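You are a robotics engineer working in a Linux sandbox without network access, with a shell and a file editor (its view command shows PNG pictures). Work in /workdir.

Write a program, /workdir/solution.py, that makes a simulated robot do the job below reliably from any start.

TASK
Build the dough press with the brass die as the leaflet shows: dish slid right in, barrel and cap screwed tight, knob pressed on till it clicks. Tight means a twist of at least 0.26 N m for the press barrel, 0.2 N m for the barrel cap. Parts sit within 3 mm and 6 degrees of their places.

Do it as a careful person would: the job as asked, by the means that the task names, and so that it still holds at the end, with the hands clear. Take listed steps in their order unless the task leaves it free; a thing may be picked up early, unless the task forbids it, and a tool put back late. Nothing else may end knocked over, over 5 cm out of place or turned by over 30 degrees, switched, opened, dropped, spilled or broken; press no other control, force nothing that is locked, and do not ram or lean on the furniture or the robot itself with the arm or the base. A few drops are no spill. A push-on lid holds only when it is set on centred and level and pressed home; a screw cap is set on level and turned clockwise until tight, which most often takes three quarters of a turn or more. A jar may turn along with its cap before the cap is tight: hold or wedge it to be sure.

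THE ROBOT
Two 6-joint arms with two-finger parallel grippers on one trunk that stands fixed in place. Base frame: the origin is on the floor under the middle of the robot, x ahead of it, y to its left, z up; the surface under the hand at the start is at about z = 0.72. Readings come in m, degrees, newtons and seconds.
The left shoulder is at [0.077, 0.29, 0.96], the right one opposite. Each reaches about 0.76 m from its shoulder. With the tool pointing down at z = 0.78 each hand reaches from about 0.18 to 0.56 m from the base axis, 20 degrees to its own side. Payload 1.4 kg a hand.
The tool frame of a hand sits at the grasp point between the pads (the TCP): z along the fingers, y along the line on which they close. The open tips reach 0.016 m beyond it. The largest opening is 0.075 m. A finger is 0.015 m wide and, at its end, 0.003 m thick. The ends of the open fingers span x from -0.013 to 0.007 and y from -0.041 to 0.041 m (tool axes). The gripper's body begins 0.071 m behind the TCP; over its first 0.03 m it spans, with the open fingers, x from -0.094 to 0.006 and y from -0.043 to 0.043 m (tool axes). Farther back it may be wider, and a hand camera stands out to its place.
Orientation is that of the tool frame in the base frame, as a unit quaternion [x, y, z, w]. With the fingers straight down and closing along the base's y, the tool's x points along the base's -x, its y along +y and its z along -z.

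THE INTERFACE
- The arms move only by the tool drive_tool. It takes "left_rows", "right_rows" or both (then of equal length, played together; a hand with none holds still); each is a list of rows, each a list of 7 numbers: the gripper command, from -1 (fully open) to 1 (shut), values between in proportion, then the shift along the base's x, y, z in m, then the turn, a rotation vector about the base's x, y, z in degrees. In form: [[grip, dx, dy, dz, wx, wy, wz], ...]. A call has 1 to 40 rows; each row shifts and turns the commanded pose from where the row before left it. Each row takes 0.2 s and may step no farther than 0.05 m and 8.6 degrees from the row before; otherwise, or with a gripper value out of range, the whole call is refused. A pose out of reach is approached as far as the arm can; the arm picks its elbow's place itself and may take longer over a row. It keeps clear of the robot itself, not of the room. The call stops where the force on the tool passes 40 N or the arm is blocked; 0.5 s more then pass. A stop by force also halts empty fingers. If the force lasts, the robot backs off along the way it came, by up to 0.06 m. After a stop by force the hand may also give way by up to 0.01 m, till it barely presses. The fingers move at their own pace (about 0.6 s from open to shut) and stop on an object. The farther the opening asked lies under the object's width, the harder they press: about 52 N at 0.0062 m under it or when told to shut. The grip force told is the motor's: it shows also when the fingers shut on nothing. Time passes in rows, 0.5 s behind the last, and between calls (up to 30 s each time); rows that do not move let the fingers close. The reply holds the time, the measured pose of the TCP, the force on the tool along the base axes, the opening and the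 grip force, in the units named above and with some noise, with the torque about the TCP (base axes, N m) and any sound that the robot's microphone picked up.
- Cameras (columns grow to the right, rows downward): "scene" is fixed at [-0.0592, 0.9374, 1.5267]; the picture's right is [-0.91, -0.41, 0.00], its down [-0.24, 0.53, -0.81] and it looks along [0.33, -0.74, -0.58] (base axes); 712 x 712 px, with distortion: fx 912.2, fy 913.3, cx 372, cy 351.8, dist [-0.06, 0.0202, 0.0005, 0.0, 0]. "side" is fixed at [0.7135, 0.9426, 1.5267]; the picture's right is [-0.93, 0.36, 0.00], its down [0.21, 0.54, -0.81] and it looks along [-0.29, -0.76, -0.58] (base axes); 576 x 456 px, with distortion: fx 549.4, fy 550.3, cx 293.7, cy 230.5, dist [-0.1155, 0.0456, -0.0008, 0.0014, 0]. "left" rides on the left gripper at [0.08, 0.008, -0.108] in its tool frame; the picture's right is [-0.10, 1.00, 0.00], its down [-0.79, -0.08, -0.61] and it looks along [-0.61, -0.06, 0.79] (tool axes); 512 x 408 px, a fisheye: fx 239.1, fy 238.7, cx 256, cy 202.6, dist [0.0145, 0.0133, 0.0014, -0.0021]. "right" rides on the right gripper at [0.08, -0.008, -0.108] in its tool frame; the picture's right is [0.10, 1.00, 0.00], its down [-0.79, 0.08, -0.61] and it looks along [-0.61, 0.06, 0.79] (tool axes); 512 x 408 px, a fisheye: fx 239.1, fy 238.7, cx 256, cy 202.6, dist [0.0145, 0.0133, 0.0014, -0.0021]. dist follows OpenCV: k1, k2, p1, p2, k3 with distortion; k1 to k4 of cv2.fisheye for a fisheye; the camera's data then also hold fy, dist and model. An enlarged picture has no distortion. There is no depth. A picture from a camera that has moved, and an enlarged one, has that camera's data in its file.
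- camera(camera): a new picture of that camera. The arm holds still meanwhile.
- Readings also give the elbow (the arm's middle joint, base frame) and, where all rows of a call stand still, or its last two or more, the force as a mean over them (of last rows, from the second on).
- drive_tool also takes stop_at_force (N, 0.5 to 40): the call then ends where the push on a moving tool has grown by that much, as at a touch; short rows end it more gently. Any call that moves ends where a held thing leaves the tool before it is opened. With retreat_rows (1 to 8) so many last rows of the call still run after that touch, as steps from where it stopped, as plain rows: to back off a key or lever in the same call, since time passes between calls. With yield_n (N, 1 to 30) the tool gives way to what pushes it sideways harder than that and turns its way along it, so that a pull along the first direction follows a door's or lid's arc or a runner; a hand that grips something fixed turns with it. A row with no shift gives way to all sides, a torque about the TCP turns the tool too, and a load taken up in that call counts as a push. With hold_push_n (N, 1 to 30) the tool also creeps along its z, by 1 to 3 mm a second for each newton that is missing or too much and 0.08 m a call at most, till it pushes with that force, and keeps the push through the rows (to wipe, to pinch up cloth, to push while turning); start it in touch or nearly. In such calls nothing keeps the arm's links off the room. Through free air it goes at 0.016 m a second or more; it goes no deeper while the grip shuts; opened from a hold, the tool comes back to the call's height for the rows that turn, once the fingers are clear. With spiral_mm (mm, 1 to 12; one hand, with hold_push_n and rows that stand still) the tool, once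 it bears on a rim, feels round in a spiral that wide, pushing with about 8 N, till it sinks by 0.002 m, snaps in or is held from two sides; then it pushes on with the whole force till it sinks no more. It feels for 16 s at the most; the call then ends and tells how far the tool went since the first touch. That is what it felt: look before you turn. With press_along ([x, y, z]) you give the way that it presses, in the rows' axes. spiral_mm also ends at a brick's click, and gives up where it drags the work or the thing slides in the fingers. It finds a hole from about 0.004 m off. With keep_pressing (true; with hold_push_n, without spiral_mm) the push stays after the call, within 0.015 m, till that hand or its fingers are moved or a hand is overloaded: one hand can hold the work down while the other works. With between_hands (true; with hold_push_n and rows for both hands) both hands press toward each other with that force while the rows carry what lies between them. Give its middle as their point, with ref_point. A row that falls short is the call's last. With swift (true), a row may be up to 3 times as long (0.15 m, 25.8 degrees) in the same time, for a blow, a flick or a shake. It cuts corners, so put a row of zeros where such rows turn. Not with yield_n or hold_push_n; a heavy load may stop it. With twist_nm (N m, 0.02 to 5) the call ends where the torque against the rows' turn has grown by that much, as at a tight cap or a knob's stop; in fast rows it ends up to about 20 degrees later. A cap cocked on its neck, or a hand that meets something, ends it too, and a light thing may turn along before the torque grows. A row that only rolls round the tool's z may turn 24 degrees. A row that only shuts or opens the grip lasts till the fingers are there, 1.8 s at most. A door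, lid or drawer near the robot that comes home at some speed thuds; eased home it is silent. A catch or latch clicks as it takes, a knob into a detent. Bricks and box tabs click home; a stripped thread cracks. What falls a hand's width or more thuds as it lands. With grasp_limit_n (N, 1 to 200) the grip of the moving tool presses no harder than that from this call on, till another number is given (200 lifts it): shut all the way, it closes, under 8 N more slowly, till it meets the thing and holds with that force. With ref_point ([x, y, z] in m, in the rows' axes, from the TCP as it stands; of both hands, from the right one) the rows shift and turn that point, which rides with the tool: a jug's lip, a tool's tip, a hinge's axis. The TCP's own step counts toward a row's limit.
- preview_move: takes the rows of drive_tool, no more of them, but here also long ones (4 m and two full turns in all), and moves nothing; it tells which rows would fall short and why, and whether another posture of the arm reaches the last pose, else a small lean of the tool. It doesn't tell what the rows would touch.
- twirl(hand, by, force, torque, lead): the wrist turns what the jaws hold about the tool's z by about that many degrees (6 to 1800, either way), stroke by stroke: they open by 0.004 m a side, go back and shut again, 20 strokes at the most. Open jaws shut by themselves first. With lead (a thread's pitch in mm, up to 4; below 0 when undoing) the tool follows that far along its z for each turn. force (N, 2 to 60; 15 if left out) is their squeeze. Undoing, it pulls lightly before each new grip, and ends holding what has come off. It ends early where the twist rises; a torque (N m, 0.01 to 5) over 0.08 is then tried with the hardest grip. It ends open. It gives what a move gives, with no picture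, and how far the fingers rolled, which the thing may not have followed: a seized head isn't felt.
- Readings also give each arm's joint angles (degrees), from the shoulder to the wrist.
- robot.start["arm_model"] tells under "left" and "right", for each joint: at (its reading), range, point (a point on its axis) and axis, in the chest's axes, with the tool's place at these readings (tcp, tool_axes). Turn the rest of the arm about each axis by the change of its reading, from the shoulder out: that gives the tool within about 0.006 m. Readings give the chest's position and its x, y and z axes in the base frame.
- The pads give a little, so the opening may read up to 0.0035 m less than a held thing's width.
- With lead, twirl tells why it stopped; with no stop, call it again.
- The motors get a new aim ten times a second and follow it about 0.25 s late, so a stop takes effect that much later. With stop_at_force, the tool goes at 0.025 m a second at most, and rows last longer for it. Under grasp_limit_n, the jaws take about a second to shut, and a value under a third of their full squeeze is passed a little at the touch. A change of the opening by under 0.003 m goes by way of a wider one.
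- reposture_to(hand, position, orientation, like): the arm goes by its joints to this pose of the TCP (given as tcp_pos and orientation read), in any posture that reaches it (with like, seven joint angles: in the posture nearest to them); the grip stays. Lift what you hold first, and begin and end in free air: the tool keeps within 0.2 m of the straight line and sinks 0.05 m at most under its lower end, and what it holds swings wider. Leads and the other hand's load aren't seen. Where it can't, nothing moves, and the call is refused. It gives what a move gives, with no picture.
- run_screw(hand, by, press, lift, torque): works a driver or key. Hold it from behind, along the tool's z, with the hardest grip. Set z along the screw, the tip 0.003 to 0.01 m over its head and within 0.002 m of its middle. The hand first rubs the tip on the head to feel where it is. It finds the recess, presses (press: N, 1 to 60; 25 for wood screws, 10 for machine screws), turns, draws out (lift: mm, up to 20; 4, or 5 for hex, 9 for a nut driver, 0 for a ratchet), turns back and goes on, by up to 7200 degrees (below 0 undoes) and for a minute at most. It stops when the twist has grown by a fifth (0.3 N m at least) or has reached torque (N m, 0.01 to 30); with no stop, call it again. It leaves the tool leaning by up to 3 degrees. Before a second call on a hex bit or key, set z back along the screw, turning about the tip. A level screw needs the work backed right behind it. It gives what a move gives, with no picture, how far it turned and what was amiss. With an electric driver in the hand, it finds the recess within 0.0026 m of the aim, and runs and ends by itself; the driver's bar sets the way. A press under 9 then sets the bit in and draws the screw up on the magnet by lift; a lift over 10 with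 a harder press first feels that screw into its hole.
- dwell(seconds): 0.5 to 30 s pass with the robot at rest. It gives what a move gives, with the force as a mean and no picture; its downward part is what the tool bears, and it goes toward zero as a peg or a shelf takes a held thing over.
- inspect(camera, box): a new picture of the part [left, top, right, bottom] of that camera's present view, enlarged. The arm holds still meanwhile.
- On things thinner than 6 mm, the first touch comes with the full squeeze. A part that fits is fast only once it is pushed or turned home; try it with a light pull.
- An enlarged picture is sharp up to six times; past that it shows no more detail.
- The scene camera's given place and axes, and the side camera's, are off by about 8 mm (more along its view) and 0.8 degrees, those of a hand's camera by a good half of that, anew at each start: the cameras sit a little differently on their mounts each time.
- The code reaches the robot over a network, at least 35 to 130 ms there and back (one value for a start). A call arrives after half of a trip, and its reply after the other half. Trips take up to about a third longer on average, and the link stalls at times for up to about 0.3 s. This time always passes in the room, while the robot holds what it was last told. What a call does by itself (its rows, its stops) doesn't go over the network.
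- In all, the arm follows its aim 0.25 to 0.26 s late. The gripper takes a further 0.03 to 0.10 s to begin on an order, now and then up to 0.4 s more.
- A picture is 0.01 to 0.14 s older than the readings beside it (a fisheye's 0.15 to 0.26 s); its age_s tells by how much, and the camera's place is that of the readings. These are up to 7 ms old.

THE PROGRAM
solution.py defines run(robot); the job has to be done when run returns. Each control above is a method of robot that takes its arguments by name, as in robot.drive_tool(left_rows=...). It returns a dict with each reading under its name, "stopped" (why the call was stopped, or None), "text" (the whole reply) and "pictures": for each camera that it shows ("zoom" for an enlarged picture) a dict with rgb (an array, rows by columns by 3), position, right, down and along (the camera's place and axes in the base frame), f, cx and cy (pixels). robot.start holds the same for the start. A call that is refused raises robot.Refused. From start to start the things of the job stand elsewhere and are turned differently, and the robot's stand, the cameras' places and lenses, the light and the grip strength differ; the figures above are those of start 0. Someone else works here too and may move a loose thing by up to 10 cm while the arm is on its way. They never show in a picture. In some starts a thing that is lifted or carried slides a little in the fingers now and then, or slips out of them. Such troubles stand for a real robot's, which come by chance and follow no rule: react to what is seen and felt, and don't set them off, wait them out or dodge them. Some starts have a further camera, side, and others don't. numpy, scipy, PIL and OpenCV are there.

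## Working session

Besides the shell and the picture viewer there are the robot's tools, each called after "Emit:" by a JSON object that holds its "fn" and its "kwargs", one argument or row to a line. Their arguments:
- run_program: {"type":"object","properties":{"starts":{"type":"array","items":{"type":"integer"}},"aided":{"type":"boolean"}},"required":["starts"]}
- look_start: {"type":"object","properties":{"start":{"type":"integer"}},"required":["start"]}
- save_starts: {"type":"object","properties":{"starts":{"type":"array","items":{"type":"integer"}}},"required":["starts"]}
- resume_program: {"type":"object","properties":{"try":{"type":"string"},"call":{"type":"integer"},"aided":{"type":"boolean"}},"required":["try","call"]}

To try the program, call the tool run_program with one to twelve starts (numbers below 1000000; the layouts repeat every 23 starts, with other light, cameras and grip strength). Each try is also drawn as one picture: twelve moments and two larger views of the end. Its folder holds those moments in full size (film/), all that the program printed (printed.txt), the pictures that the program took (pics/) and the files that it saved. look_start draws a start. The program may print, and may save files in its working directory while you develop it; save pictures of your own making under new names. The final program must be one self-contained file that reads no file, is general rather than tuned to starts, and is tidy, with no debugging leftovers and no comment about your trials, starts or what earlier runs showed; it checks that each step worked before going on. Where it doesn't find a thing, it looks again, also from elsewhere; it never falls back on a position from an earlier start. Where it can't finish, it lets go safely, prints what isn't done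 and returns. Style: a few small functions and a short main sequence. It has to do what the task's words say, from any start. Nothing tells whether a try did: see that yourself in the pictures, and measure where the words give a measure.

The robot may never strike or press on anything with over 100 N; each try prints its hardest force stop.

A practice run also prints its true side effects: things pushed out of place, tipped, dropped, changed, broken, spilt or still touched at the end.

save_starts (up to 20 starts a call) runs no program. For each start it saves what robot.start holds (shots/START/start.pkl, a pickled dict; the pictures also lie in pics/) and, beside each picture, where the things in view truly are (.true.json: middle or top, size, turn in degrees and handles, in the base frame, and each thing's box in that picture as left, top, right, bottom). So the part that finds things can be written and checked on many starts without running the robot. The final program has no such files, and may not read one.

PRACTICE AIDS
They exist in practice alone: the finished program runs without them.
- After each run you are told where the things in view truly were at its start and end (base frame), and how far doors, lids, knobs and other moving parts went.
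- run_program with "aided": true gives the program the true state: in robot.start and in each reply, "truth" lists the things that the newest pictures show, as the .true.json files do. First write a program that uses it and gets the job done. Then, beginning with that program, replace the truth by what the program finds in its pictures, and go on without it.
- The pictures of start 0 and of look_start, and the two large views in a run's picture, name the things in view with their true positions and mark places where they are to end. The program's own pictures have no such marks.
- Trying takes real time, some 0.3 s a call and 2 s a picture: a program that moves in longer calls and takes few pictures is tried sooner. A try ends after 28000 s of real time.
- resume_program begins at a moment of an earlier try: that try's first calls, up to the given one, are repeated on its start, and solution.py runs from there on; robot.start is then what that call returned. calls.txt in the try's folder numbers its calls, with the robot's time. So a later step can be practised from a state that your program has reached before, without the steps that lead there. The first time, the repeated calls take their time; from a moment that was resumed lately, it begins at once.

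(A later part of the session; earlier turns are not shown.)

```bash
cd /workdir && cat src/3_vision.py src/4_arm.py
```

```text
# ---------------------------------------------------------------- seeing

SCATTER = np.random.default_rng(0).normal(size=(360, 6))


def doubt(level, upward, degrees, yaw=None):
    """How far a guessed pose may be off, from millimetres and degrees: each column is one likely step."""
    return np.diag([level * MM, level * MM, upward * MM, *np.radians([degrees, degrees, yaw or degrees])])


def wood_colour(rgb):
    pixels = rgb.reshape(-1, 3).astype(np.float32)
    warm, yellow = -np.diff(np.log(pixels + 4)).T
    return np.median(pixels[(warm > 0.05) & (warm < 0.45) & (yellow > 0.28) & (yellow < 0.9) & (pixels[:, 0] > 70)], 0)


def sample(image, pixels):
    return cv2.remap(image, pixels.astype(np.float32), None, cv2.INTER_LINEAR,
                     borderMode=cv2.BORDER_CONSTANT, borderValue=(np.nan,) * 3)


def project(lens, rays):
    """Pixels of points given in the camera's frame."""
    if lens.get('model') == 'fisheye':
        radius = np.hypot(rays[..., 0], rays[..., 1]) + 1e-9
        angle = np.arctan2(radius, rays[..., 2])
        gain = angle * np.polyval([*lens['dist'][::-1], 1], angle ** 2) / radius
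    else:
        gain = 1 / np.maximum(rays[..., 2], 1e-3)
    return rays[..., :2] * gain[..., None] * [lens['f'], lens.get('fy', lens['f'])] + [lens['cx'], lens['cy']]


def camera_pose(picture):
    axes = np.c_[picture['right'], picture['down'], picture['along']]
    return frame(picture['position'], Rotation.from_matrix(axes).as_matrix())


class View:
    """A picture, its camera's pose, and maps of the parts' colours judged against the table's wood."""

    def __init__(self, picture, pose, wood):
        self.lens, self.pose = picture, pose
        self.rgb = picture['rgb'].astype(np.float32)
        self.clear = np.ones(self.rgb.shape[:2], np.float32)
        self.screens = []   # (pose, solids) that may stand in front of what is fitted
        self.edges = {}
        smooth = np.log(cv2.GaussianBlur(self.rgb, (0, 0), 0.7) + 4)
        red, green, blue = np.moveaxis(smooth - np.log(wood + 4), -1, 0)
        warm, yellow, light = red - green, green - blue, smooth.max(2) - np.log(wood[0])
        self.maps = {
            'red': ramp(warm, 0.2, 0.45) * ramp(yellow, 0.35, 0.1),
            'grey': ramp(yellow, -0.12, -0.35) * ramp(warm, 0.1, -0.08),
            'blue': ramp(warm + yellow, -1.0, -1.4),
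            'brass': ramp(yellow - warm, 0.12, 0.4),
            'dark': ramp(light, -0.55, -1.0),
            'wood': ramp(abs(warm), 0.25, 0.12) * ramp(abs(yellow), 0.3, 0.15) * ramp(light, -1.2, -0.7),
            'light': blue,
            'any': np.zeros_like(light),
        }

    def colour(self, name):
        return 1 - self.maps[name[1:]] if name[0] == '-' else self.maps[name]

    def project(self, points):
        return project(self.lens, (points - self.pose[:3, 3]) @ self.pose[:3, :3])

    def cover(self, points):
        """Leaves out what lies behind the hull of these points."""
        hull = cv2.convexHull(self.project(points).clip(-3000, 3000).astype(np.int32))
        cv2.fillConvexPoly(self.clear, hull, 0)

    def shows(self, groups, colour):
        """How much of the colour each group of points shows; hidden points count little."""
        image = np.pad(np.where(self.clear > 0, self.colour(colour), 0.25), 1, constant_values=0.25)
        pixels = (self.project(groups) + 1.5).astype(int).clip(0, np.array(image.shape[::-1]) - 1)
        return image[pixels[..., 1], pixels[..., 0]].mean(-1)

    def outline(self, points, pose, solids, spacing=4):
        """What is visible of the points' outline: spots on it, their pixels, and the outward normals."""
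        pixels = self.project(apply(pose, points))
        hull = cv2.convexHull(pixels.astype(np.float32), returnPoints=False)[:, 0]
        hull = np.r_[hull, hull[0]]
        sides = np.diff(pixels[hull], axis=0)
        lengths = norm(sides, axis=1)
        run = np.r_[0, np.cumsum(lengths)]
        marks = np.arange(0, run[-1], max(spacing, run[-1] / 300))
        side = np.searchsorted(run, marks, side='right') - 1
        share = ((marks - run[side]) / lengths[side])[:, None]
        spots = points[hull[side]] * (1 - share) + points[hull[side + 1]] * share
        pixels, normals = self.project(apply(pose, spots)), sides[side, ::-1] * [1, -1] / lengths[side, None]
        seen = sample(self.clear, pixels[None])[0] > 0.5
        steps = np.linspace(0.1, 0.8, 24)[:, None, None] ** 2
        for screen in [(pose, solids), *self.screens] if solids else ():
            rays = apply(pose, spots[seen]) * (1 - steps) + self.pose[:3, 3] * steps
            seen[seen] = distance(rays, *screen).min(0) > -0.4 * MM
        return spots[seen], pixels[seen], normals[seen]

    def find_edges(self, colour, pixels, normals, reach):
        """The best edge of the colour within reach along each normal, and how distinct it is."""
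        steps = np.arange(-reach - 4, reach + 4.1, 0.5)
        across = pixels[:, None] + steps[:, None] * normals[:, None]
        slope = np.nan_to_num(norm(gaussian_filter1d(sample(self.rgb, across), 1.5, axis=1, order=1), axis=2))
        score = slope / (slope + 8) * (1 - 0.5 * (steps / reach) ** 2) * (abs(steps) <= reach)
        fall = -gaussian_filter1d(sample(self.colour(colour), across), 3, axis=1, order=1, truncate=2.6)
        score *= np.nan_to_num(7.5 * fall).clip(0.5, 1)
        rows, best = np.arange(len(score)), score.argmax(1).clip(4, len(steps) - 5)
        strength = score[rows, best]
        best += slope[rows[:, None], best[:, None] + np.arange(-3, 4)].argmax(1) - 3
        before, peak, after = (slope[rows, best + k] for k in (-1, 0, 1))
        fine = np.clip((before - after) / np.minimum(before - 2 * peak + after, -1e-9), -2, 2) / 4
        return pixels + (steps[best] + fine)[:, None] * normals, strength

    def outlines(self, thing, pose, spacing=4):
        outlines = [(colour, *self.outline(points, pose, thing.solids, spacing)) for points, colour in thing.edges]
        return [outline for outline in outlines if len(outline[1])]

    def edge_maps(self, cell):
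        """For eight directions, how much each cell of the picture stands out as an edge."""
        if cell not in self.edges:
            down, right = np.gradient(cv2.GaussianBlur(self.rgb, (0, 0), 0.9), axis=(0, 1))
            maps = []
            for angle in np.arange(8, dtype=np.float32) * np.pi / 8:
                cos, sin = np.cos(angle), np.sin(angle)
                slope = (norm(right * cos + down * sin, axis=2) - 1.5 * norm(down * cos - right * sin, axis=2)).clip(0)
                edge = cv2.dilate(slope / (slope + 4), np.ones((cell | 1,) * 2))[::cell, ::cell]
                maps.append(np.pad(cv2.GaussianBlur(edge, (0, 0), 0.6) - cv2.GaussianBlur(edge, (0, 0), 3), 40))
            self.edges[cell] = np.array(maps)
        return self.edges[cell]

    def hunches(self, thing, guess, doubt, count):
        """Trial poses round the guess, each shifted across the picture to where it meets most edges."""
        outlines = self.outlines(thing, guess, 8)
        if not outlines:
            return
        spots, normals = (np.vstack([outline[k] for outline in outlines]) for k in (1, 3))
        directions = np.round(np.arctan2(normals[:, 1], normals[:, 0]) * 8 / np.pi).astype(int) % 8
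        scale = self.lens['f'] / max((apply(guess, spots.mean(0)) - self.pose[:3, 3]) @ self.pose[:3, 2], 0.05)
        cell = int(np.clip(norm(doubt[:3], axis=1).max() * scale / 6, 2, 5))
        windows = sliding_window_view(self.edge_maps(cell), (41, 41), axis=(1, 2))
        shifts = np.array(list(product(range(-20, 21), repeat=2))) @ self.pose[:3, 1::-1].T * cell / scale
        strains = shifts @ inv(doubt)[:, :3].T
        for trial in SCATTER[:count]:
            pose = nudged(guess, doubt @ trial)
            x, y = (self.project(apply(pose, spots)) / cell + 20.5).astype(int).T
            scores = windows[directions, y.clip(0, windows.shape[1] - 1), x.clip(0, windows.shape[2] - 1)].mean(0).ravel()
            scores -= 0.001 * ((trial + strains) ** 2).sum(1)
            yield scores.max(), shifted(pose, shifts[scores.argmax()]), guess

    def refine(self, thing, pose, guess, doubt):
        """Draws the outlines on to the nearest edges; returns a score, the pose and the share of them on an edge."""
        prior = inv(doubt @ doubt.T)
        for band in (7, 5, 3, 3):
            found = [(spots, normals, *self.find_edges(colour, pixels, normals, band))
                     for colour, spots, pixels, normals in self.outlines(thing, pose)]
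            if not found:
                return -1, guess, 0
            spots, normals, marks, strength = map(np.concatenate, zip(*found))
            trust, scale = np.where(strength > 0.06, np.minimum(strength / 0.25, 1), 0), max(band / 8, 0.4)

            def misses(trial):
                return ((self.project(apply(trial, spots)) - marks) * normals).sum(1)

            for slack in (3, 1, 1, 1):
                miss = misses(pose)
                slopes = np.array([misses(nudged(pose, 1e-5 * axis)) - miss for axis in np.eye(6)]) / 1e-5
                weighted = slopes * trust / (1 + (miss / scale / slack) ** 2) / (4 * scale) ** 2
                pose = nudged(pose, -np.linalg.solve(weighted @ slopes.T + prior,
                                                     weighted @ miss + prior @ offset(pose, guess)))
        share = np.sum((abs(misses(pose)) < 1) & (trust > 0)) / max(len(spots), 60)
        return share - 0.004 * offset(pose, guess) @ prior @ offset(pose, guess), pose, share

    def fit(self, thing, doubt, *guesses):
        """The pose near one of the guesses that suits the picture best, and the share of its outlines that is seen."""
        count = max(len(SCATTER) // len(guesses), 50)
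        hunches = [hunch for guess in guesses for hunch in self.hunches(thing, guess, doubt, count)]
        best = sorted(hunches, key=lambda hunch: -hunch[0])[:6]
        starts = [(guesses[0], guesses[0])] + [(pose, guess) for _, pose, guess in best]
        return max((self.refine(thing, *start, doubt) for start in starts), key=lambda fit: fit[0])[1:]


# ---------------------------------------------------------------- the arms

OPEN = 0.075
STILL = np.zeros(6)
# An arm's errors: six joint offsets, the camera's shift and turn on its mount, the shoulder's sag.
USUAL_ERRORS = np.r_[np.zeros(12), 0.045]
ERROR_SPREAD = np.r_[0.02, [0.04] * 5, 0.003, 0.003, 0.006, [0.007] * 3, 0.04]


class Arm:
    """One arm. Its poses are true ones; the readings' errors are dealt with in here."""

    def __init__(self, robot, side):
        self.robot, self.side, self.state = robot, side, robot.start
        self.base = np.array([0.06, 0.3 if side == 'left' else -0.3, 0.96])
        self.errors, self.calibrated = USUAL_ERRORS, False
        self.lens = robot.start['pictures'][side]
        self.mount = inv(self.read()) @ camera_pose(self.lens)
        self.wood = wood_colour(self.lens['rgb'])
        self.opening = OPEN
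        self.load, self.hold = None, None   # the held thing's name, and its pose in the tool frame
        self.source = None                  # where it was taken from

    def sense(self, name):
        return np.array(self.state[f'{self.side}_{name}'])

    def read(self):
        return frame(self.sense('tcp_pos'), Rotation.from_quat(self.sense('orientation')).as_matrix())

    def posture(self, read):
        """The joints' places and axes for a tool reading, and the slack (in m) to the arm's limits."""
        x, y, z, point = read[:3].T
        wrist = point - 0.1666 * z - 0.0435 * x
        out = unit((wrist - self.base) * [1, 1, 0])
        level = np.array([-out[1], out[0], 0])
        link = unit(z - (z @ level) * level)
        hinge = np.cross(level, link)
        shoulder, forearm_end = self.base + 0.02 * out, wrist - 0.074 * link
        span = forearm_end - shoulder
        stretch = norm(span)
        bend = np.arccos(np.clip((stretch ** 2 + 0.264 ** 2 - 0.2522 ** 2) / (0.528 * stretch), -1, 1))
        rise = np.arctan2(span @ out, span[2]) - bend
        elbow = shoulder + 0.264 * (np.sin(rise) * out + np.cos(rise) * UP)
        forearm = np.arctan2((forearm_end - elbow) @ out, (forearm_end - elbow)[2])
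        pitch = np.degrees(np.pi - np.arctan2(link @ out, -link[2]) - forearm) - 13.8
        roll = np.degrees(np.arctan2(y @ hinge, x @ hinge))
        slack = min(0.512 - stretch, stretch - 0.14, 2 * MM * min(86 - abs(pitch), 114 - abs(roll)))
        return [self.base, shoulder, elbow, forearm_end, wrist, wrist], [UP, level, level, level, hinge, z], slack

    def actual(self, read, errors):
        points, axes, _ = self.posture(read)
        angles = errors[:6].copy()
        angles[1] += errors[12] * (norm((points[4] - self.base)[:2]) - 0.4)
        for point, axis, angle in reversed(list(zip(points, axes, angles))):
            read = swung(read, point, turn(axis * angle))
        return read

    def reading(self, pose, rounds=4):
        """What the arm reads when the tool truly is at the pose."""
        read = pose
        for _ in range(rounds):
            read = nudged(read, offset(pose, self.actual(read, self.errors)))
        return read

    def pose(self):
        return self.actual(self.read(), self.errors)

    def held(self):
        return self.pose() @ self.hold

    def slack(self, pose):
        return self.posture(self.reading(pose, 1))[2]

    def eye(self, errors):
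        return self.mount @ frame(errors[6:9], turn(errors[9:12]))

    def bearing(self, pose):
        return heading(pose[:3, 3] - self.base)

    def balls(self):
        """The hand and what it holds."""
        load = np.pad(apply(self.hold, skin(self.load)), ((0, 0), (0, 1))) if self.load else np.zeros((0, 4))
        return np.vstack([hand_balls(self.opening), load])

    def drive(self, steps, **options):
        """Plays steps (shift, turn) of the readings; tells why it stopped, if it did."""
        grip = 1 if self.load else 1 - 2 * self.opening / OPEN
        rows = [[float(value) for value in (grip, *step[:3], *np.degrees(step[3:]))] for step in steps]
        for first in range(0, len(rows), 40):
            self.state = self.robot.drive_tool(**{f'{self.side}_rows': rows[first:first + 40]}, **options)
            if self.state['stopped']:
                break
        return self.state['stopped']

    def follow(self, poses, **options):
        """Plays the steps from each of the poses to the next."""
        aims = [self.reading(pose) for pose in poses]
        return self.drive([offset(aim, last) for last, aim in zip(aims, aims[1:])] + [STILL] * 2, **options)

    def move(self, *path, pace=0.012, **options):
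        return self.follow(along([self.pose(), *path], pace), **options)

    def settle(self, goal, within=0.7 * MM, tries=4):
        """Takes up what the soft joints fall short by."""
        for _ in range(tries):
            miss = offset(goal, self.pose())
            if norm(miss[:3]) < within and np.degrees(norm(miss[3:])) < 0.6:
                break
            self.move(nudged(self.pose(), 0.8 * miss))

    def lift(self, height):
        self.move(shifted(self.pose(), UP * height), pace=0.008)

    def spread(self, opening):
        self.opening, self.load = min(opening, OPEN), None
        self.drive([STILL] * 2)

    def grip(self, name, hold):
        self.load, self.hold = name, hold
        self.drive([STILL] * 3, grasp_limit_n=THINGS[name].squeeze)
        self.opening = float(self.sense('finger_gap'))
        self.check_grip()

    def check_grip(self):
        name, gap = self.load, self.sense('finger_gap') / MM
        if not max(THINGS[name].width - 4, 0.4) < gap < THINGS[name].width + 1.5:
            self.spread(open_for(name))
            raise Trouble(f'the {name} is not between the fingers')

    def look(self, points=None, margin=0.015, fingers=False):
        """The whole picture, or an enlarged one of the given points; the hand itself is left out."""
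        pose = self.pose() @ self.eye(self.errors)
        if points is None:
            picture = self.robot.camera(camera=self.side)['pictures'][self.side]
        else:
            rays = apply(inv(pose), points)
            pixels, size = project(self.lens, rays), np.array(self.lens['rgb'].shape[1::-1])
            half = np.ptp(pixels, axis=0).max() / 2 + margin * self.lens['f'] / norm(rays, axis=1).min()
            half = np.clip(half, 42, size[1] / 2)
            middle = np.clip((pixels.min(0) + pixels.max(0)) / 2, half, size - half)
            box = [int(value) for value in (*(middle - half), *(middle + half))]
            picture = self.robot.inspect(camera=self.side, box=box)['pictures']['zoom']
        view = View(picture, pose, self.wood)
        for hull in () if fingers else hand_hulls(float(self.sense('finger_gap'))):
            view.cover(apply(self.pose(), hull))
        return view


def open_for(name):
    return min((THINGS[name].width + 22) * MM, OPEN)
```

```bash
cd /workdir && cat src/5_bench.py src/6_find.py
```

```text
# ---------------------------------------------------------------- the bench: where things are, and ways round them

OVERHEAD = TABLE + 0.13     # a height that clears things whose places are not known


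class Bench:
    def __init__(self, robot):
        self.arms = [Arm(robot, 'left'), Arm(robot, 'right')]
        self.places = {}    # name: pose, of all that is not yet part of the press
        self.built = []
        self.floor = OVERHEAD   # the hands stay above this

    def stand(self):
        return self.places['stand']

    def on_axis(self, height):
        """The upright pose on the press's axis, so many millimetres over the table."""
        return self.stand() @ frame(UP * height * MM)

    def axis(self):
        return self.stand()[:3, 3]

    def home(self, name):
        return self.stand() @ frame(seat(name))

    def press(self, height=0):
        """The press as built so far, as one thing about a point of its axis; only fast parts lend outlines."""
        shifts = {name: seat(name) - UP * height * MM for name in ('stand', *self.built)}
        return Thing([part + np.r_[shift, 0, 0, 0, 0] for name, shift in shifts.items() for part in THINGS[name].solids],
                     [(points + shift, colour) for name, shift in shifts.items() if name in ('stand', *SCREWED)
                      for points, colour in THINGS[name].edges])

    def measure(self, view, name, guess, doubts, reach=40):
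        """Fits the press, or a part that the press may hide in places."""
        view.screens = [] if name == 'stand' else [(self.stand(), self.press().solids)]
        return view.fit(self.press() if name == 'stand' else THINGS[name], guess, doubts, reach)

    def gaps(self, poses, balls, skip=()):
        """For each tool pose (rows) the balls' gap to the table, the shelf, the robot and each thing (columns)."""
        points = np.array([apply(pose, balls[:, :3]) for pose in poses])
        edge = self.stand()[0, 3] + 0.14 if 'stand' in self.places else 0.47
        shelf = np.maximum(edge - points[..., 0], TABLE + 0.27 - points[..., 2])
        things = {**self.places, **{name: self.home(name) for name in self.built}}
        gaps = [points[..., 2] - self.floor + 0.012, shelf, distance(points, np.eye(4), ROBOT)]
        gaps += [distance(points, pose, THINGS[name].solids) for name, pose in things.items() if name not in skip]
        return (np.array(gaps) - balls[:, 3]).min(2).T

    def risk(self, arm, poses, balls, skip=()):
        """A cost that grows as the balls come near things, or the arm near its limits."""
        slack = min(arm.slack(pose) for pose in poses)
        if slack < 0:
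            return 100 - 100 * slack
        gaps = self.gaps(poses, balls, skip).min(0)
        return np.sum(((0.012 - gaps).clip(0) / 0.008) ** 3) + (max(0.03 - slack, 0) / 0.02) ** 2

    def way(self, arm, goal):
        """The lowest path to the goal that keeps clear of everything."""
        start, balls, best = arm.pose(), arm.balls(), (np.inf, None)
        ends = self.gaps([start, goal], balls)
        for height, back in product((0, 0.1, 0.14, 0.18, 0.22, 0.26, 0.3), (0, 0.06)):
            path = [start, raised(arm, start, height, back), raised(arm, goal, height, back), goal]
            poses = along(path, 0.02)
            spots = np.array([pose[:3, 3] for pose in poses])
            wanted = np.minimum(*(gaps + 0.25 * norm(spots - end[:3, 3], axis=1)[:, None]
                                  for gaps, end in zip(ends, (start, goal)))).clip(None, 0.025)
            short = max((wanted - self.gaps(poses, balls)).max(), -2 * min(arm.slack(pose) for pose in poses))
            best = min(best, (short, path[1:]), key=lambda entry: entry[0])
            if short < 0.002:
                break
        return best[1]

    def travel(self, arm, goal):
        stopped = arm.move(*self.way(arm, goal), pace=0.03)
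        if arm.load:
            arm.check_grip()
        if stopped or norm(offset(arm.pose(), goal)[:3]) > 0.04:
            raise Trouble(f'the {arm.side} hand did not get to its goal')

    def park(self, arm):
        goal = frame([0.29, 1.3 * arm.base[1], TABLE + 0.25], tool(0, 15))
        if norm(offset(arm.pose(), goal)[:3]) > 0.04:
            self.travel(arm, goal)

    def make_room(self, arm):
        self.park(self.arms[arm is self.arms[0]])

    def viewpoint(self, arm, target, swing, lean, away):
        """A safe tool pose, leaning about as asked, whose camera sees the target over the fingertips."""
        def pose(lean):
            rotation = tool(arm.bearing(target) + swing, lean)
            return frame(target[:3, 3] - rotation @ (away * unit(np.array([-0.3, 0, 1])) + arm.mount[:3, 3]), rotation)

        return pose(min(range(-10, 61, 5), key=lambda trial: ((trial - lean) / 20) ** 2
                        + self.risk(arm, [pose(trial)], hand_balls(OPEN))))


def raised(arm, pose, height, back):
    """The pose lifted to a height over the table, and drawn towards the shoulder till it is within reach."""
    inward = unit((arm.base - pose[:3, 3]) * [1, 1, 0])
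    pose = shifted(pose, UP * max(TABLE + height - pose[2, 3], 0) + inward * back)
    for _ in range(8):
        if arm.slack(pose) > 0 or norm((pose[:3, 3] - arm.base)[:2]) < 0.3:
            break
        pose = shifted(pose, inward * 0.012)
    return pose


# ---------------------------------------------------------------- choosing grips

SLIDE = 0.035   # how far the dish is slid between the rails


def gripping(name, place, yaw, lean):
    """The tool pose that grips a part standing at the place."""
    thing, rotation = THINGS[name], tool(yaw, lean)
    behind = spin(yaw)[:, 0] * (7 if thing.tip > 20 else 3.5) * MM
    return frame(place[:3, 3] + UP * thing.tip * MM - behind - rotation @ PAD, rotation)


def drawn_back(pose, length):
    return shifted(pose, unit(UP - pose[:3, 2]) * length)


def plan_round(bench, name):
    """The arm, its pose in the part's frame, and the turn between gripping and fitting a round part."""
    thing, place, plans = THINGS[name], bench.places[name], []
    both = np.vstack([hand_balls(open_for(name)), hand_balls(thing.width * MM)[:16]])
    narrow = hand_balls((thing.width + 8) * MM)
    for arm, lean in product(bench.arms, range(20, 61, 5)):
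        def pick_cost(yaw):
            pose = gripping(name, place, yaw, lean)
            return bench.risk(arm, [drawn_back(pose, back) for back in (0, 0.025, 0.05)], both, [name])

        def fit_cost(yaw):
            poses = [gripping(name, bench.on_axis(height), yaw, lean) for height in (thing.seat, thing.rim + 30)]
            return bench.risk(arm, poses, narrow, [name])

        costs, yaws = zip(*(min((cost(arm.bearing(spot) + swing) + (swing / 70) ** 2, arm.bearing(spot) + swing)
                                for swing in range(-80, 81, 10))
                            for cost, spot in ((pick_cost, place), (fit_cost, bench.stand()))))
        grasp = inv(place) @ gripping(name, place, yaws[0], lean)
        plans.append((sum(costs) + (lean / 30) ** 2, arm, grasp, yaws[1] - yaws[0]))
    return cheapest(plans, name)


def plan_dish(bench):
    """The arm, its pose in the dish's frame, and the dish's way from beside the stand to between the rails."""
    place, home, plans = bench.places['dish'], bench.home('dish'), []
    walls = [((side * 36.3, y), facing) for side in (-1, 1) for y in (-44, -30) for facing in (90, -90)]
    walls += [((x, -61.3), facing) for x in (-15, 0, 15) for facing in (0, 180)]
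    for arm, ((x, y), facing), lean in product(bench.arms, walls, range(5, 46, 5)):
        grasp = gripping('dish', frame([x * MM, y * MM, 0]), facing, lean)
        slide = [home @ frame([0, -back, 0]) @ grasp for back in (0, SLIDE / 2, SLIDE)]
        cost = bench.risk(arm, slide, hand_balls(0.012), ['dish']) + ((lean - 20) / 30) ** 2
        if cost > 100:
            continue
        loaded = np.vstack([hand_balls(0.003), np.pad(apply(inv(grasp), skin('dish')), ((0, 0), (0, 1)))])
        entries = [(side, -back, 0.022) for side, back in ((0, 0.095), (0.088, SLIDE), (-0.088, SLIDE))]
        entering, entry = min((bench.risk(arm, [home @ frame(spot) @ grasp for spot in (entry, (0, -SLIDE, 0.022))],
                                          loaded, ['dish']) + 3 * abs(entry[0]), entry) for entry in entries)
        for flip in (frame(), frame(rotation=spin(180))):
            poses = [drawn_back(place @ flip @ grasp, back) for back in (0, 0.05)]
            plans.append((cost + entering + bench.risk(arm, poses, hand_balls(0.025), ['dish']),
                          arm, flip @ grasp, (flip, entry)))
    return cheapest(plans, 'dish')


def plan_strokes(bench, arm, name):
    """The lean, and the widest run of yaws, in which the hand can go round a part on the press."""
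    plans, balls, middle = [], hand_balls((THINGS[name].width + 16) * MM), arm.bearing(bench.stand())
    for lean in range(20, 61, 5):
        yaws = middle + np.arange(50, -51, -10)
        risks = [bench.risk(arm, [gripping(name, bench.home(name), yaw, lean)], balls, [name]) for yaw in yaws]
        plans += [(max(risks[first:last + 1]) + (lean / 30) ** 2 + 20 / (last - first), lean, yaws[first], yaws[last])
                  for last in range(len(yaws)) for first in range(last - 1)]
    return cheapest(plans, name)


def cheapest(plans, name):
    cost, *plan = min(plans, key=lambda plan: plan[0], default=[np.inf])
    if cost > 60:
        raise Trouble(f'no hand can get at the {name}')
    return plan


# ---------------------------------------------------------------- finding things

FOUND = 0.45    # the share of its outlines at which a thing counts as seen where it is expected,
SURE = 0.55     # and where it is not
LOOK_ALIKE = ('knob', 'noodle die')
LOOKOUTS = [(0.47, 0.03), (0.45, 0.22), (0.44, -0.22), (0.55, 0.3), (0.52, -0.33), (0.36, 0.1), (0.36, -0.1),
            (0.58, 0.12), (0.56, -0.12), (0.36, 0.38), (0.36, -0.38)]


def bulk(name, pose):
    return apply(pose, skin(name))


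def upright(pose):
    return frame(pose[:3, 3], spin(heading(pose[:3, 0])))


def candidates(view, name, middle):
    """The spots round the middle that best show the thing's colours, the best first."""
    span = np.arange(-0.27, 0.27, 0.003)
    spots = middle + np.array(list(product(span, span, (0, 0.012) if name == 'gasket' else (0,))))
    scores = 1 - norm(spots - middle, axis=1)
    for points, colour in THINGS[name].patches:
        scores = scores * view.shows(spots[:, None] + points, colour)
        spots, scores = spots[scores > 0.06], scores[scores > 0.06]
    while len(spots):
        best = spots[scores.argmax()]
        yield best
        apart = norm(spots - best, axis=1) > 0.04
        spots, scores = spots[apart], scores[apart]


def standing(name):
    """The doubt about the pose of a thing that stands on the table."""
    return doubt(8, 2.5, 0.5, 8 if len(THINGS[name].yaws) > 1 else 0.1)


def locate(bench, arm, name):
    """Measures a loose thing afresh; forgets its place if it is no longer there."""
    place = bench.places.pop(name)
    pose, share = bench.measure(arm.look(bulk(name, place), 0.02), name, place, standing(name), 50)
    if share < FOUND:
        raise Trouble(f'the {name} is not where it was')
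    bench.places[name] = upright(pose)


def rest_under(view, gasket):
    """The rest's pose: the turn in which its bars show the sharpest edges."""
    def sharpness(rest):
        bars = np.array([[(x, y, 12) for y in range(-30, 31, 2)] for x in (-17, -9, 9, 17)]) * MM
        sides = [sample(view.rgb, view.project(apply(rest, bars + [x * MM, 0, 0]))) for x in (-0.9, 0.9)]
        return np.nan_to_num(norm(sides[0] - sides[1], axis=-1)).clip(0, 25).sum()

    return max((frame(gasket[:3, 3] - 0.012 * UP, spin(yaw)) for yaw in range(0, 180, 2)), key=sharpness)


def identify(bench, view, name, spot, rough):
    """What stands at a likely spot: the share of it that is seen, its name and its pose."""
    doubts = doubt(25, 25, 3.5, 10) if rough else standing(name)
    fits = [(*bench.measure(view, other, frame(spot, spin(yaw)), doubts, 60), other)
            for other in (LOOK_ALIKE if name in LOOK_ALIKE else [name]) for yaw in THINGS[other].yaws]
    pose, share, name = max(fits, key=lambda fit: fit[1])
    return share, name, frame([*pose[:2, 3], spot[2]], spin(heading(pose[:3, 0])))


def survey(bench, arm, middle, names):
    """Looks at the table round the middle, and closely at whatever seems to be one of the named things."""
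    bench.make_room(arm)
    arm.opening = 0.004
    bench.travel(arm, bench.viewpoint(arm, frame(middle), 0, 20, 0.4))
    whole = arm.look()
    for name in names:
        free = (spot for spot in candidates(whole, name, middle)
                if all(distance(spot + 0.005 * UP, pose, THINGS[other].solids) > 0.01
                       for other, pose in bench.places.items() if other != 'rest'))
        for spot in islice(free, 2):
            if name in bench.places:
                break
            around = np.vstack([bulk(name, frame(spot, spin(yaw))) for yaw in THINGS[name].yaws])
            view = whole if name == 'leaflet' else arm.look(around, 0.02)
            share, found, pose = identify(bench, view, name, spot, not arm.calibrated)
            if share > SURE and found not in bench.places:
                bench.places[found] = pose
                if found == 'gasket' and spot[2] > TABLE:
                    bench.places['rest'] = rest_under(view, pose)


def search(bench, needed, also=()):
    """Surveys from one lookout after another till the needed things are found."""
    for x, y in LOOKOUTS:
        missing = [name for name in needed if name not in bench.places]
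        if missing:
            bench.floor = OVERHEAD
            survey(bench, bench.arms[y < 0], np.array([x, y, TABLE]), [*missing, *also])
    for name in needed:
        if name not in bench.places:
            raise Trouble(f'the {name} cannot be found')


def search_press(bench, name):
    """Looks whether a part whose place is not known lies on the press."""
    guess = shifted(bench.home(name), UP * (THINGS[name].rest - THINGS[name].seat) * MM)
    arm = min(bench.arms, key=lambda arm: norm(arm.base - bench.axis()))
    bench.make_room(arm)
    arm.opening = OPEN
    bench.travel(arm, bench.viewpoint(arm, guess, 0, 25, 0.28))
    view = arm.look(bulk(name, guess), 0.03)
    pose, share = bench.measure(view, name, guess, doubt(5, 5, 4, 4 if name == 'dish' else 0.1), 80)
    if share > SURE:
        bench.places[name] = upright(pose)


def see_press(bench, view, height, doubts):
    """Corrects the stand's place from a view of the press at about that height."""
    origin, view.screens = bench.on_axis(height), []
    pose, share = view.fit(bench.press(height), origin, doubts)
    if share < FOUND - 0.1:
        del bench.places['stand']
        raise Trouble('the press is not where it was')
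    bench.places['stand'] = upright(pose) @ frame(-UP * height * MM)


# ---------------------------------------------------------------- calibration

def solve_errors(bench, stand_sights, finger_sights):
    """Finds both arms' errors, and the stand's place, that explain all sights; returns the worst miss."""
    first, lift = bench.stand(), frame(UP * 0.06)
    tips = np.array([PAD + [0, side * OPEN / 2, 0] for side in (-1, 1)])

    def unpack(values):
        errors = USUAL_ERRORS + values[3:].reshape(2, -1) * ERROR_SPREAD
        return dict(zip(bench.arms, errors)), nudged(first, np.r_[values[:2] * 0.1, 0, 0, 0, values[2]])

    def misses(values):
        errors, stand = unpack(values)
        rows = [offset(arm.actual(read, errors[arm]) @ arm.eye(errors[arm]) @ seen @ lift, stand @ lift)
                / doubt(1, 1, 0.3) for arm, read, seen in stand_sights]
        rows += [(apply(arm.eye(errors[arm]) @ seen, tips) - tips).ravel() / (0.4 * MM) for arm, seen in finger_sights]
        return np.concatenate([*rows, values])

    result = least_squares(misses, np.zeros(3 + 2 * len(USUAL_ERRORS)), method='lm', max_nfev=150)
    errors, bench.places['stand'] = unpack(result.x)
    for arm in bench.arms:
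        arm.errors = errors[arm]
    return abs(result.fun).max()


def calibrate(bench):
    """Has each hand look at the stand from several sides, and at its own fingertips."""
    stand_sights, finger_sights, worst = [], [], np.inf
    views = (0, 12, 0.34), (40, 25, 0.33), (0, 40, 0.35), (-40, 25, 0.32), (0, 10, 0.28), (20, 20, 0.38), (-20, 30, 0.38)
    for arm in bench.arms:
        bench.make_room(arm)
        arm.opening = OPEN
        for swing, lean, away in views:
            bench.travel(arm, bench.viewpoint(arm, bench.on_axis(30), swing, lean, away))
            if sum(sight[0] is arm for sight in finger_sights) < 2:
                tips = fingertips(float(arm.sense('finger_gap')))
                view = arm.look(apply(arm.pose(), np.vstack([points for points, _ in tips.edges])), 0.012, fingers=True)
                pose, share = view.fit(tips, arm.pose(), doubt(5, 5, 0.5), 50)
                if share > FOUND:
                    finger_sights.append((arm, inv(view.pose) @ pose))
            view = arm.look(bulk('stand', bench.stand()), 0.02)
            pose, share = view.fit(THINGS['stand'], bench.stand(), doubt(20, 20, 3.5, 6), 80)
            if share > FOUND:
                stand_sights.append((arm, arm.read(), inv(view.pose) @ pose))
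                worst = solve_errors(bench, stand_sights, finger_sights)
            if sum(sight[0] is arm for sight in stand_sights) == 5:
                break
        else:
            worst = np.inf
        if worst > 4:
            del bench.places['stand']
            raise Trouble(f'the {arm.side} arm could not be calibrated')
        arm.calibrated = True
```

```bash
cd /workdir && cat src/7_steps.py dev/dbg.py build.sh dev/e8.py
```

```text
# ---------------------------------------------------------------- the steps

# Where a part is tried on the press, one after the other: millimetres ahead of the hand and across.
TRIES = [(0, 0), (0, 0), (-1, 0), (1, 0), (0, 1), (0, -1), (-2, 0), (2, 0), (-1.5, 1.5), (1.5, -1.5), (-1.5, -1.5),
         (1.5, 1.5), (-3, 0), (3, 0)]


def take(bench, arm, name, grasp):
    """Grips a part with the tool at grasp in the part's frame."""
    planned = bench.places[name]
    bench.make_room(arm)
    arm.opening = open_for(name)
    bench.travel(arm, drawn_back(planned @ grasp, 0.05))
    for back in (0.015, 0):
        locate(bench, arm, name)
        if norm(offset(bench.places[name], planned)[:3]) > 0.015:
            raise Trouble(f'the {name} has been moved')
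        goal = drawn_back(bench.places[name] @ grasp, back)
        arm.move(goal, pace=0.008)
        arm.settle(goal)
    arm.source = bench.places.pop(name)
    arm.grip(name, inv(arm.pose()) @ arm.source)


def let_go(arm):
    arm.spread(arm.opening + 0.014)
    arm.move(drawn_back(arm.pose(), 0.015), drawn_back(arm.pose(), 0.05), pace=0.008)


def line_up(bench, arm, height, doubts):
    """Measures the held part, and the press under it, in one picture."""
    name, held = arm.load, arm.held()
    lower_end = skin(name)[skin(name)[:, 2] < 0.03]
    view = arm.look(np.vstack([apply(held, lower_end), apply(bench.on_axis(height), lathe((30, 0)))]), 0.006)
    pose, share = bench.measure(view, name, held, doubt(4, 4, 4, 4 if name == 'dish' else 0.1))
    if share < FOUND:
        raise Trouble(f'the {name} does not sit in the fingers as it should')
    arm.hold = inv(arm.pose()) @ pose
    for part in THINGS[name].solids:
        view.cover(apply(pose, surface(part)))
    see_press(bench, view, height, doubts)


def over(arm, spot, height, by=0):
    """The tool pose that holds the part upright, so many millimetres over a spot, and turned by so many degrees."""
    rotation = spin(by) @ arm.held()[:3, :3]
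    return frame(spot + UP * height * MM, turn(np.cross(rotation[:, 2], UP)) @ rotation) @ inv(arm.hold)


def held_height(arm, spot):
    return (arm.held()[2, 3] - spot[2]) / MM


def lower(arm, spot, floor):
    """Lowers the held part in short steps till it meets something, then eases off; tells its height."""
    aim = height = held_height(arm, spot)
    strain = 0
    while aim > floor - 6 and height < aim + 4:
        aim -= 3
        arm.move(over(arm, spot, aim), pace=0.004)
        height = held_height(arm, spot)
        strain += height - aim
    arm.lift((strain - 2) * MM)
    arm.check_grip()
    return height


def put_on(bench, arm, by):
    """Sets the held part on the press; where it catches, it is lifted and tried a little to the side."""
    name, thing = arm.load, THINGS[arm.load]
    sight = {'cap': 184, 'knob': 190}.get(name, thing.rim)
    bench.travel(arm, over(arm, bench.axis(), thing.rim + 30, by))
    line_up(bench, arm, sight, doubt(6, 3, 1, 4))
    arm.move(over(arm, bench.axis(), thing.rim + 5), pace=0.006)
    arm.settle(over(arm, bench.axis(), thing.rim + 5))
    line_up(bench, arm, sight, doubt(1, 1, 1, 2))
    height = thing.rim + 1
    for ahead, across in TRIES:
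        spot = bench.axis() + spin(heading(-arm.pose()[:3, 0])) @ [ahead * MM, across * MM, 0]
        arm.settle(over(arm, spot, height + 3), 0.6 * MM)
        height = lower(arm, spot, thing.rest)
        if height < thing.rest + thing.play:
            return
    arm.move(over(arm, bench.axis(), thing.rim + 10), pace=0.004)
    raise Trouble(f'the {name} does not go into its place')


def slide_dish(bench, arm, flip, entry):
    def carrying(*spot):
        return bench.home('dish') @ frame(spot) @ inv(arm.hold)

    arm.hold = arm.hold @ flip
    bench.travel(arm, carrying(*entry))
    line_up(bench, arm, 12, doubt(6, 3, 1, 4))
    arm.move(carrying(0, -SLIDE, 0.022))
    for aside in (0, 0, 2 * MM, -2 * MM):
        arm.settle(carrying(0, -SLIDE, 0.014))
        line_up(bench, arm, 12, doubt(2, 2, 1, 2))
        arm.settle(carrying(aside, -SLIDE, 0.012), 0.6 * MM)
        if lower(arm, apply(bench.home('dish'), np.array([aside, -SLIDE, 0])), 3) < 4:
            break
    else:
        arm.move(carrying(0, -SLIDE, 0.022), carrying(*entry))
        raise Trouble('the dish does not go between the rails')
    arm.move(carrying(0, 0.002, 0), pace=0.004)
    arm.settle(carrying(0, 0.002, 0), tries=3)
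    arm.check_grip()


def stroke(arm, axis, degrees, **options):
    """Turns the hand clockwise round an upright axis."""
    start = arm.pose()
    turns = np.linspace(0, -degrees, int(np.ceil(degrees / 5)) + 1)
    return arm.follow([swung(start, axis, spin(angle)) for angle in turns], **options)


def is_tight(arm, axis):
    """Goes on by a few degrees at a time; tells whether the twist grows to well over what is asked."""
    for count in range(10):
        stroke(arm, axis, 2.5)
        twist = arm.sense('wrist_torque')[2]
        if twist > 0.5 or (twist < 0.15 and count > 2):
            break
    return twist > 0.5


def screw(bench, arm, name):
    """Turns the held part clockwise, stroke by stroke, till it is tight."""
    thing, (lean, first, last) = THINGS[name], plan_strokes(bench, arm, name)
    height = min(held_height(arm, bench.axis()), thing.rest)
    for _ in range(1600 // int(first - last)):
        left = (heading(-arm.pose()[:3, 0]) - last + 180) % 360 - 180
        if left > 5 and stroke(arm, bench.axis(), left, twist_nm=0.25) and is_tight(arm, bench.axis()):
            return
        height = max(height - max(left, 0) / 180, thing.seat)
        arm.spread((thing.width + 16) * MM)
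        poses = [gripping(name, bench.on_axis(height), yaw, lean) for yaw in np.linspace(last, first, 7)]
        arm.move(*poses)
        arm.settle(poses[-1], tries=2)
        arm.grip(name, inv(arm.pose()) @ bench.on_axis(height))
    let_go(arm)
    raise Trouble(f'the {name} does not come tight')


def press_knob(bench, arm):
    """Presses harder and harder, keeping the knob upright on the axis, till it clicks."""
    strain, clicked = 0, False
    while strain < 80 and not clicked:
        aim = held_height(arm, bench.axis()) - 6
        arm.move(over(arm, bench.axis(), aim), pace=0.004)
        strain += held_height(arm, bench.axis()) - aim
        clicked = 'click' in arm.state['text']
    arm.lift(strain * MM)
    if not clicked:
        let_go(arm)
        raise Trouble('the knob does not click')


def check_home(bench, arm, name):
    """Looks whether a part that has been let go sits in its place."""
    home = bench.home(name)
    view = arm.look(bulk(name, home), 0.012)
    pose, share = bench.measure(view, name, home, doubt(2, 2, 2, 2 if name == 'dish' else 0.1), 20)
    miss = offset(pose, home)
    if share < FOUND or norm(miss[:3]) > 2.5 * MM or np.degrees(norm(miss[3:])) > 4:
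        raise Trouble(f'the {name} does not sit in its place')


def is_on(bench, arm):
    """Whether the part that has just been gripped lies in its place already, if only loosely."""
    x, y, z = apply(inv(bench.stand()), arm.source[:3, 3]) / MM
    return arm.load != 'dish' and np.hypot(x, y) < 4 and z < THINGS[arm.load].rest + THINGS[arm.load].play


def fit_part(bench, name):
    search(bench, ['stand'])
    if name not in bench.places:
        search_press(bench, name)
    search(bench, [name])
    bench.floor = TABLE
    arm, grasp, plan = plan_dish(bench) if name == 'dish' else plan_round(bench, name)
    take(bench, arm, name, grasp)
    if not is_on(bench, arm):
        arm.lift(0.025)
        arm.check_grip()
        slide_dish(bench, arm, *plan) if name == 'dish' else put_on(bench, arm, plan)
    if name in SCREWED:
        screw(bench, arm, name)
    if name == 'knob':
        press_knob(bench, arm)
    let_go(arm)
    check_home(bench, arm, name)
    bench.built.append(name)


def prepare(bench):
    search(bench, ['stand'])
    if not all(arm.calibrated for arm in bench.arms):
        calibrate(bench)
    search(bench, PARTS, ['noodle die', 'leaflet'])


# ---------------------------------------------------------------- when a step has not worked

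def set_down(bench, arm):
    """Stands the held part on a free spot of the table, near where it was taken from."""
    name, balls = arm.load, arm.balls() + [0, 0, 0, 0.01]
    back = heading(arm.source[:3, 0]) - heading(arm.held()[:3, 0])
    span = np.arange(-0.15, 0.16, 0.05)
    choices = product([np.r_[arm.source[:2, 3] + shift, TABLE] for shift in product(span, span)], (0, back))
    spot, by = min(choices, key=lambda choice: bench.risk(arm, [over(arm, choice[0], 20, choice[1])], balls)
                   + 20 * norm(choice[0] - arm.source[:3, 3]))
    bench.travel(arm, over(arm, spot, 25, by))
    lower(arm, spot, -4)
    bench.places[name] = upright(arm.held())
    let_go(arm)


def clear_hands(bench):
    """Leaves both hands empty and above the things."""
    for arm in bench.arms:
        try:
            if arm.load:
                set_down(bench, arm)
        except Trouble:
            if arm.load:
                lower(arm, np.r_[arm.held()[:2, 3], TABLE], -4)
                let_go(arm)
        if arm.pose()[2, 3] < TABLE + 0.2:
            arm.move(raised(arm, drawn_back(arm.pose(), 0.03), 0.2, 0))


def attempt(bench, step, *arguments):
    """Does a step; where it goes wrong, frees the hands and begins it afresh."""
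    for tries_left in range(4, -1, -1):
        try:
            return step(bench, *arguments)
        except Trouble:
            clear_hands(bench)
            if not tries_left:
                raise


def run(robot):
    bench = Bench(robot)
    try:
        attempt(bench, prepare)
        for name in PARTS:
            attempt(bench, fit_part, name)
        for arm in bench.arms:
            bench.park(arm)
    except Trouble as trouble:
        print(f'Stopped: {trouble}. Not fitted: {", ".join(PARTS[len(bench.built):]) or "none"}.')


# ======== debugging wrapper (development only)
import pickle, sys, time, traceback
np.set_printoptions(precision=2, suppress=True, linewidth=220)
LOG = open('log.txt', 'w'); REC = []; TRUTH = {}; COUNT = [0]; CLOCK = [0]
NAMES={'press stand':'stand','catch dish':'dish','stick die':'die','noodle die':'noodle die','press gasket':'gasket','gasket rest':'rest','press barrel':'barrel','press plunger':'plunger','barrel cap':'cap','palm knob':'knob','leaflet':'leaflet'}
def log(*a): print(*a, file=LOG, flush=True)
def mmdeg(v): return np.r_[v[:3]*1e3, np.degrees(v[3:])]
def true_places():
    out={}
    for n,t in TRUTH.items():
        T=frame([*t['centre'][:2],t['foot_top_z'][0]],spin(t['yaw'])); out[n]=T@frame([0,-.0965,0],spin(90)) if n=='leaflet' else T@frame([0,.005,0]) if n=='stand' else T
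    return out
def note_truth(r):
    for t in r.get('truth') or []:
        if t['name'] in NAMES:
            n=NAMES[t['name']]; o=TRUTH.get(n); held=BENCH[0] is not None and n in [a.load for a in BENCH[0].arms]
            if o and not held and not o.get('held') and (norm(np.subtract(o['centre'],t['centre']))>.0025 or abs(o['tilt']-t['tilt'])>3 or n=='stand' and abs(o['yaw']-t['yaw'])>1): log('   MOVED',n,o['centre'],o['yaw'],'@',o['call'],'->',t['centre'],t['yaw'],'tilt',t['tilt'],'@',COUNT[0])
            TRUTH[n]=dict(t,call=COUNT[0],held=held)
def say_truth(*names):
    for n in names:
        t=TRUTH.get(n)
        if t: log('   TRUE',n,t['centre'],'yaw',t['yaw'],'tilt',t['tilt'],t['foot_top_z'],'@',t['call'],{k:v for k,v in t.items() if k not in('name','centre','yaw','tilt','foot_top_z','call','box','size','held')})
class Spy:
    def __init__(s,robot): s._r=robot; s.start=robot.start; s.Refused=robot.Refused; note_truth(robot.start)
    def __getattr__(s,name):
        def call(**k):
            r=getattr(s._r,name)(**k); COUNT[0]+=1; note_truth(r)
            if 'time' in r:
                CLOCK[0]=r['time']
                h=k.get('hand') or ('left' if 'left_rows' in k else 'right'); rows=k.get(h+'_rows',[])
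                extra=[l for l in r['text'].split('\n') if not l.startswith(('left_','right_','time','chest','truth','left joints','right joints')) and l.strip()]
                log(f"#{COUNT[0]} {r['time']} {h[0]} n{len(rows)}",{a:(np.round(b,3).tolist() if not isinstance(b,str) else b) for a,b in k.items() if 'rows' not in a} or '','p',np.round(np.array(r[h+'_tcp_pos'])*1e3,1).tolist(),'F',r[h+'_contact_force'],'T',r[h+'_wrist_torque'],'gap %.1f'%(r[h+'_finger_gap']*1e3),r[h+'_grasp_force'],'STOP '+str(r['stopped']) if r['stopped'] else '',' '.join(extra)[:400])
            return r
        return call
_init=View.__init__
def _spy_init(s,picture,pose,wood):
    _init(s,picture,pose,wood); s.rec=dict(pic={k:v for k,v in picture.items() if k!='rgb'},jpg=cv2.imencode('.png',picture['rgb'])[1],pose=pose,wood=wood,call=COUNT[0],fits=[],truth={k:dict(v) for k,v in TRUTH.items()},tag=TAG[0]); REC.append(s.rec)
View.__init__=_spy_init
TAG=['']
def tag(t): TAG[0]=t; log('==',t)
_fit=View.fit
def _spy_fit(s,thing,guess,doubt,*a,**k):
    out=_fit(s,thing,guess,doubt,*a,**k); name=next((n for n,t in THINGS.items() if t is thing),'press' if thing.solids else 'tips')
    s.rec['fits'].append(dict(name=name,thing=(thing.solids,thing.edges),guess=guess,doubt=doubt,out=out,args=a,clear=np.packbits(s.clear>0)))
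    tp=true_places().get(name); e=''
    if tp is not None and 'stand' in BENCH[0].places: e='err '+str(((out[0]-tp)[:3,3]-(BENCH[0].stand()-true_places()['stand'])[:3,3]).round(4)*1e3)
    log(f'   pic {len(REC)-1} fit {name} share {out[1]:.2f} moved',mmdeg(offset(out[0],guess)).round(1),'at',(out[0][:3,3]*1e3).round(1),e); return out
View.fit=_spy_fit
BENCH=[None]
_binit=Bench.__init__
def _spy_binit(s,r): _binit(s,r); BENCH[0]=s
Bench.__init__=_spy_binit
def _wrap(n):
    f=globals().get(n)
    if f is None: return
    def g(*a,**k):
        what=[x for x in a if isinstance(x,(str,list,tuple)) and len(str(x))<30]; old=TAG[0]; tag(n+' '+' '.join(map(str,what)) if what else n)
        try:
            r=f(*a,**k)
            if n.startswith('plan_'): log('   ->',[x.side if isinstance(x,Arm) else (x if not isinstance(x,np.ndarray) else 'lean %.0f yaw %.0f'%(np.degrees(np.arccos(-x[2,2])),heading(-x[:3,0]))) for x in r][:3] if n!='plan_dish' else (r[0].side,r[1][:3,3],r[2][1]))
            if n in('put_on','slide_dish','screw','press_knob','check_home'): say_truth(*[x for x in ('stand',BENCH[0].arms[0].load or BENCH[0].arms[1].load or a[-1]) if isinstance(x,str)])
            return r
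        except Trouble as t:
            pass
            raise
        finally: TAG[0]=old
    globals()[n]=g
for _n in 'survey search_press calibrate take put_on slide_dish screw press_knob check_home plan_round plan_dish plan_strokes let_go clear_hands set_down'.split(): _wrap(_n)
_hh=held_height
def held_height(a,s):
    h=_hh(a,s); log('   height %.1f lateral'%h,((a.held()[:2,3]-s[:2])*1e3).round(1)); return h
_cheap=cheapest
def cheapest(plans,name):
    log('   cost',name,round(min([p[0] for p in plans]+[999]),1)); return _cheap(plans,name)
_solve=solve_errors
def solve_errors(*a):
    w=_solve(*a); log('   worst %.1f'%w); return w
def _tinit(s,m): Exception.__init__(s,m); log('TROUBLE',m)
Trouble.__init__=_tinit
_lower=lower
def lower(a,spot,floor):
    h=_lower(a,spot,floor); log('   LOWERED %.1f'%h); return h
_fitpart=fit_part
def fit_part(bench,name):
    _fitpart(bench,name); checkpoint(bench,name)
_prep=prepare
def prepare(bench):
    _prep(bench); T=true_places()
    if 'stand' in T: log('found',' '.join(n[:3]+str(mmdeg(offset(p,bench.stand()@inv(T['stand'])@T[n]))[[0,1,5] if n in('dish','leaflet','rest') else [0,1]].round().astype(int)) for n,p in bench.places.items() if n in T and n!='stand'))
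    checkpoint(bench,'prep')
_run=run
def checkpoint(bench,name):
    pickle.dump(dict(arms=[{k:v for k,v in vars(a).items() if k not in('robot','state')} for a in bench.arms],bench={k:v for k,v in vars(bench).items() if k!='arms'},count=COUNT[0],truth=TRUTH),open(f'state_{name}.pkl','wb')); log('CHECKPOINT',name,'call',COUNT[0])
def restore(robot,path):
    D=pickle.load(open(path,'rb')); bench=Bench.__new__(Bench); vars(bench).update(D['bench']); bench.arms=[]; COUNT[0]=D['count']; TRUTH.update(D['truth'])
    for d in D['arms']:
        a=Arm.__new__(Arm); vars(a).update(d); a.robot=robot; a.state=robot.start; bench.arms.append(a)
    BENCH[0]=bench
    return bench
def finish():
    pickle.dump(REC,open('rec.pkl','wb')); log('END calls',COUNT[0],'cpu',round(time.process_time()))
def guarded(f):
    def run(robot):
        try: f(Spy(robot))
        except Exception:
            log(traceback.format_exc()); print(traceback.format_exc()[-300:])
        finish()
    return run
#!/bin/bash
# ./build.sh            -> final program;  ./build.sh dev/exp.py -> with debugging wrapper and that experiment
cd /workdir
if [ -z "$1" ]; then cat src/[1-9]_*.py > solution.py; else cat src/[1-9]_*.py dev/dbg.py "$@" > solution.py; fi
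python3 -m py_compile solution.py && wc -l solution.py
_put_on=put_on; _screw=screw; FLAG=[0]
def put_on(bench,arm,by):
    name=arm.load
    try: _put_on(bench,arm,by)
    except Trouble as t:
        if name not in('cap','knob') or 'does not go' not in str(t): raise
        for dx in (-1,-2,0,-1):
            spot=bench.axis()+spin(heading(-arm.pose()[:3,0]))@[dx*MM,0,0]; arm.settle(over(arm,spot,held_height(arm,spot)+3))
            if lower(arm,spot,THINGS[name].rest)<200 or name=='knob': break
        arm.drive([STILL]*5,hold_push_n=8,press_along=[0,0,-1],spiral_mm=3); held_height(arm,bench.axis())
    arm.look(bulk(name,arm.held())); say_truth(name); checkpoint(bench,name+'on')
def screw(bench,arm,name):
    _screw(bench,arm,name)
    if name=='cap' and FLAG[0]:
        log('STRIP TEST')
        for _ in range(12): stroke(arm,bench.axis(),2.5)
        arm.look(bulk(name,arm.held())); say_truth(name,'stand','barrel')
@guarded
def run(robot):
    FLAG[0]=int(robot.start['left_tcp_pos'][0]*1e4)%3==0; log('keys',list(robot.start)); _run(robot)
```

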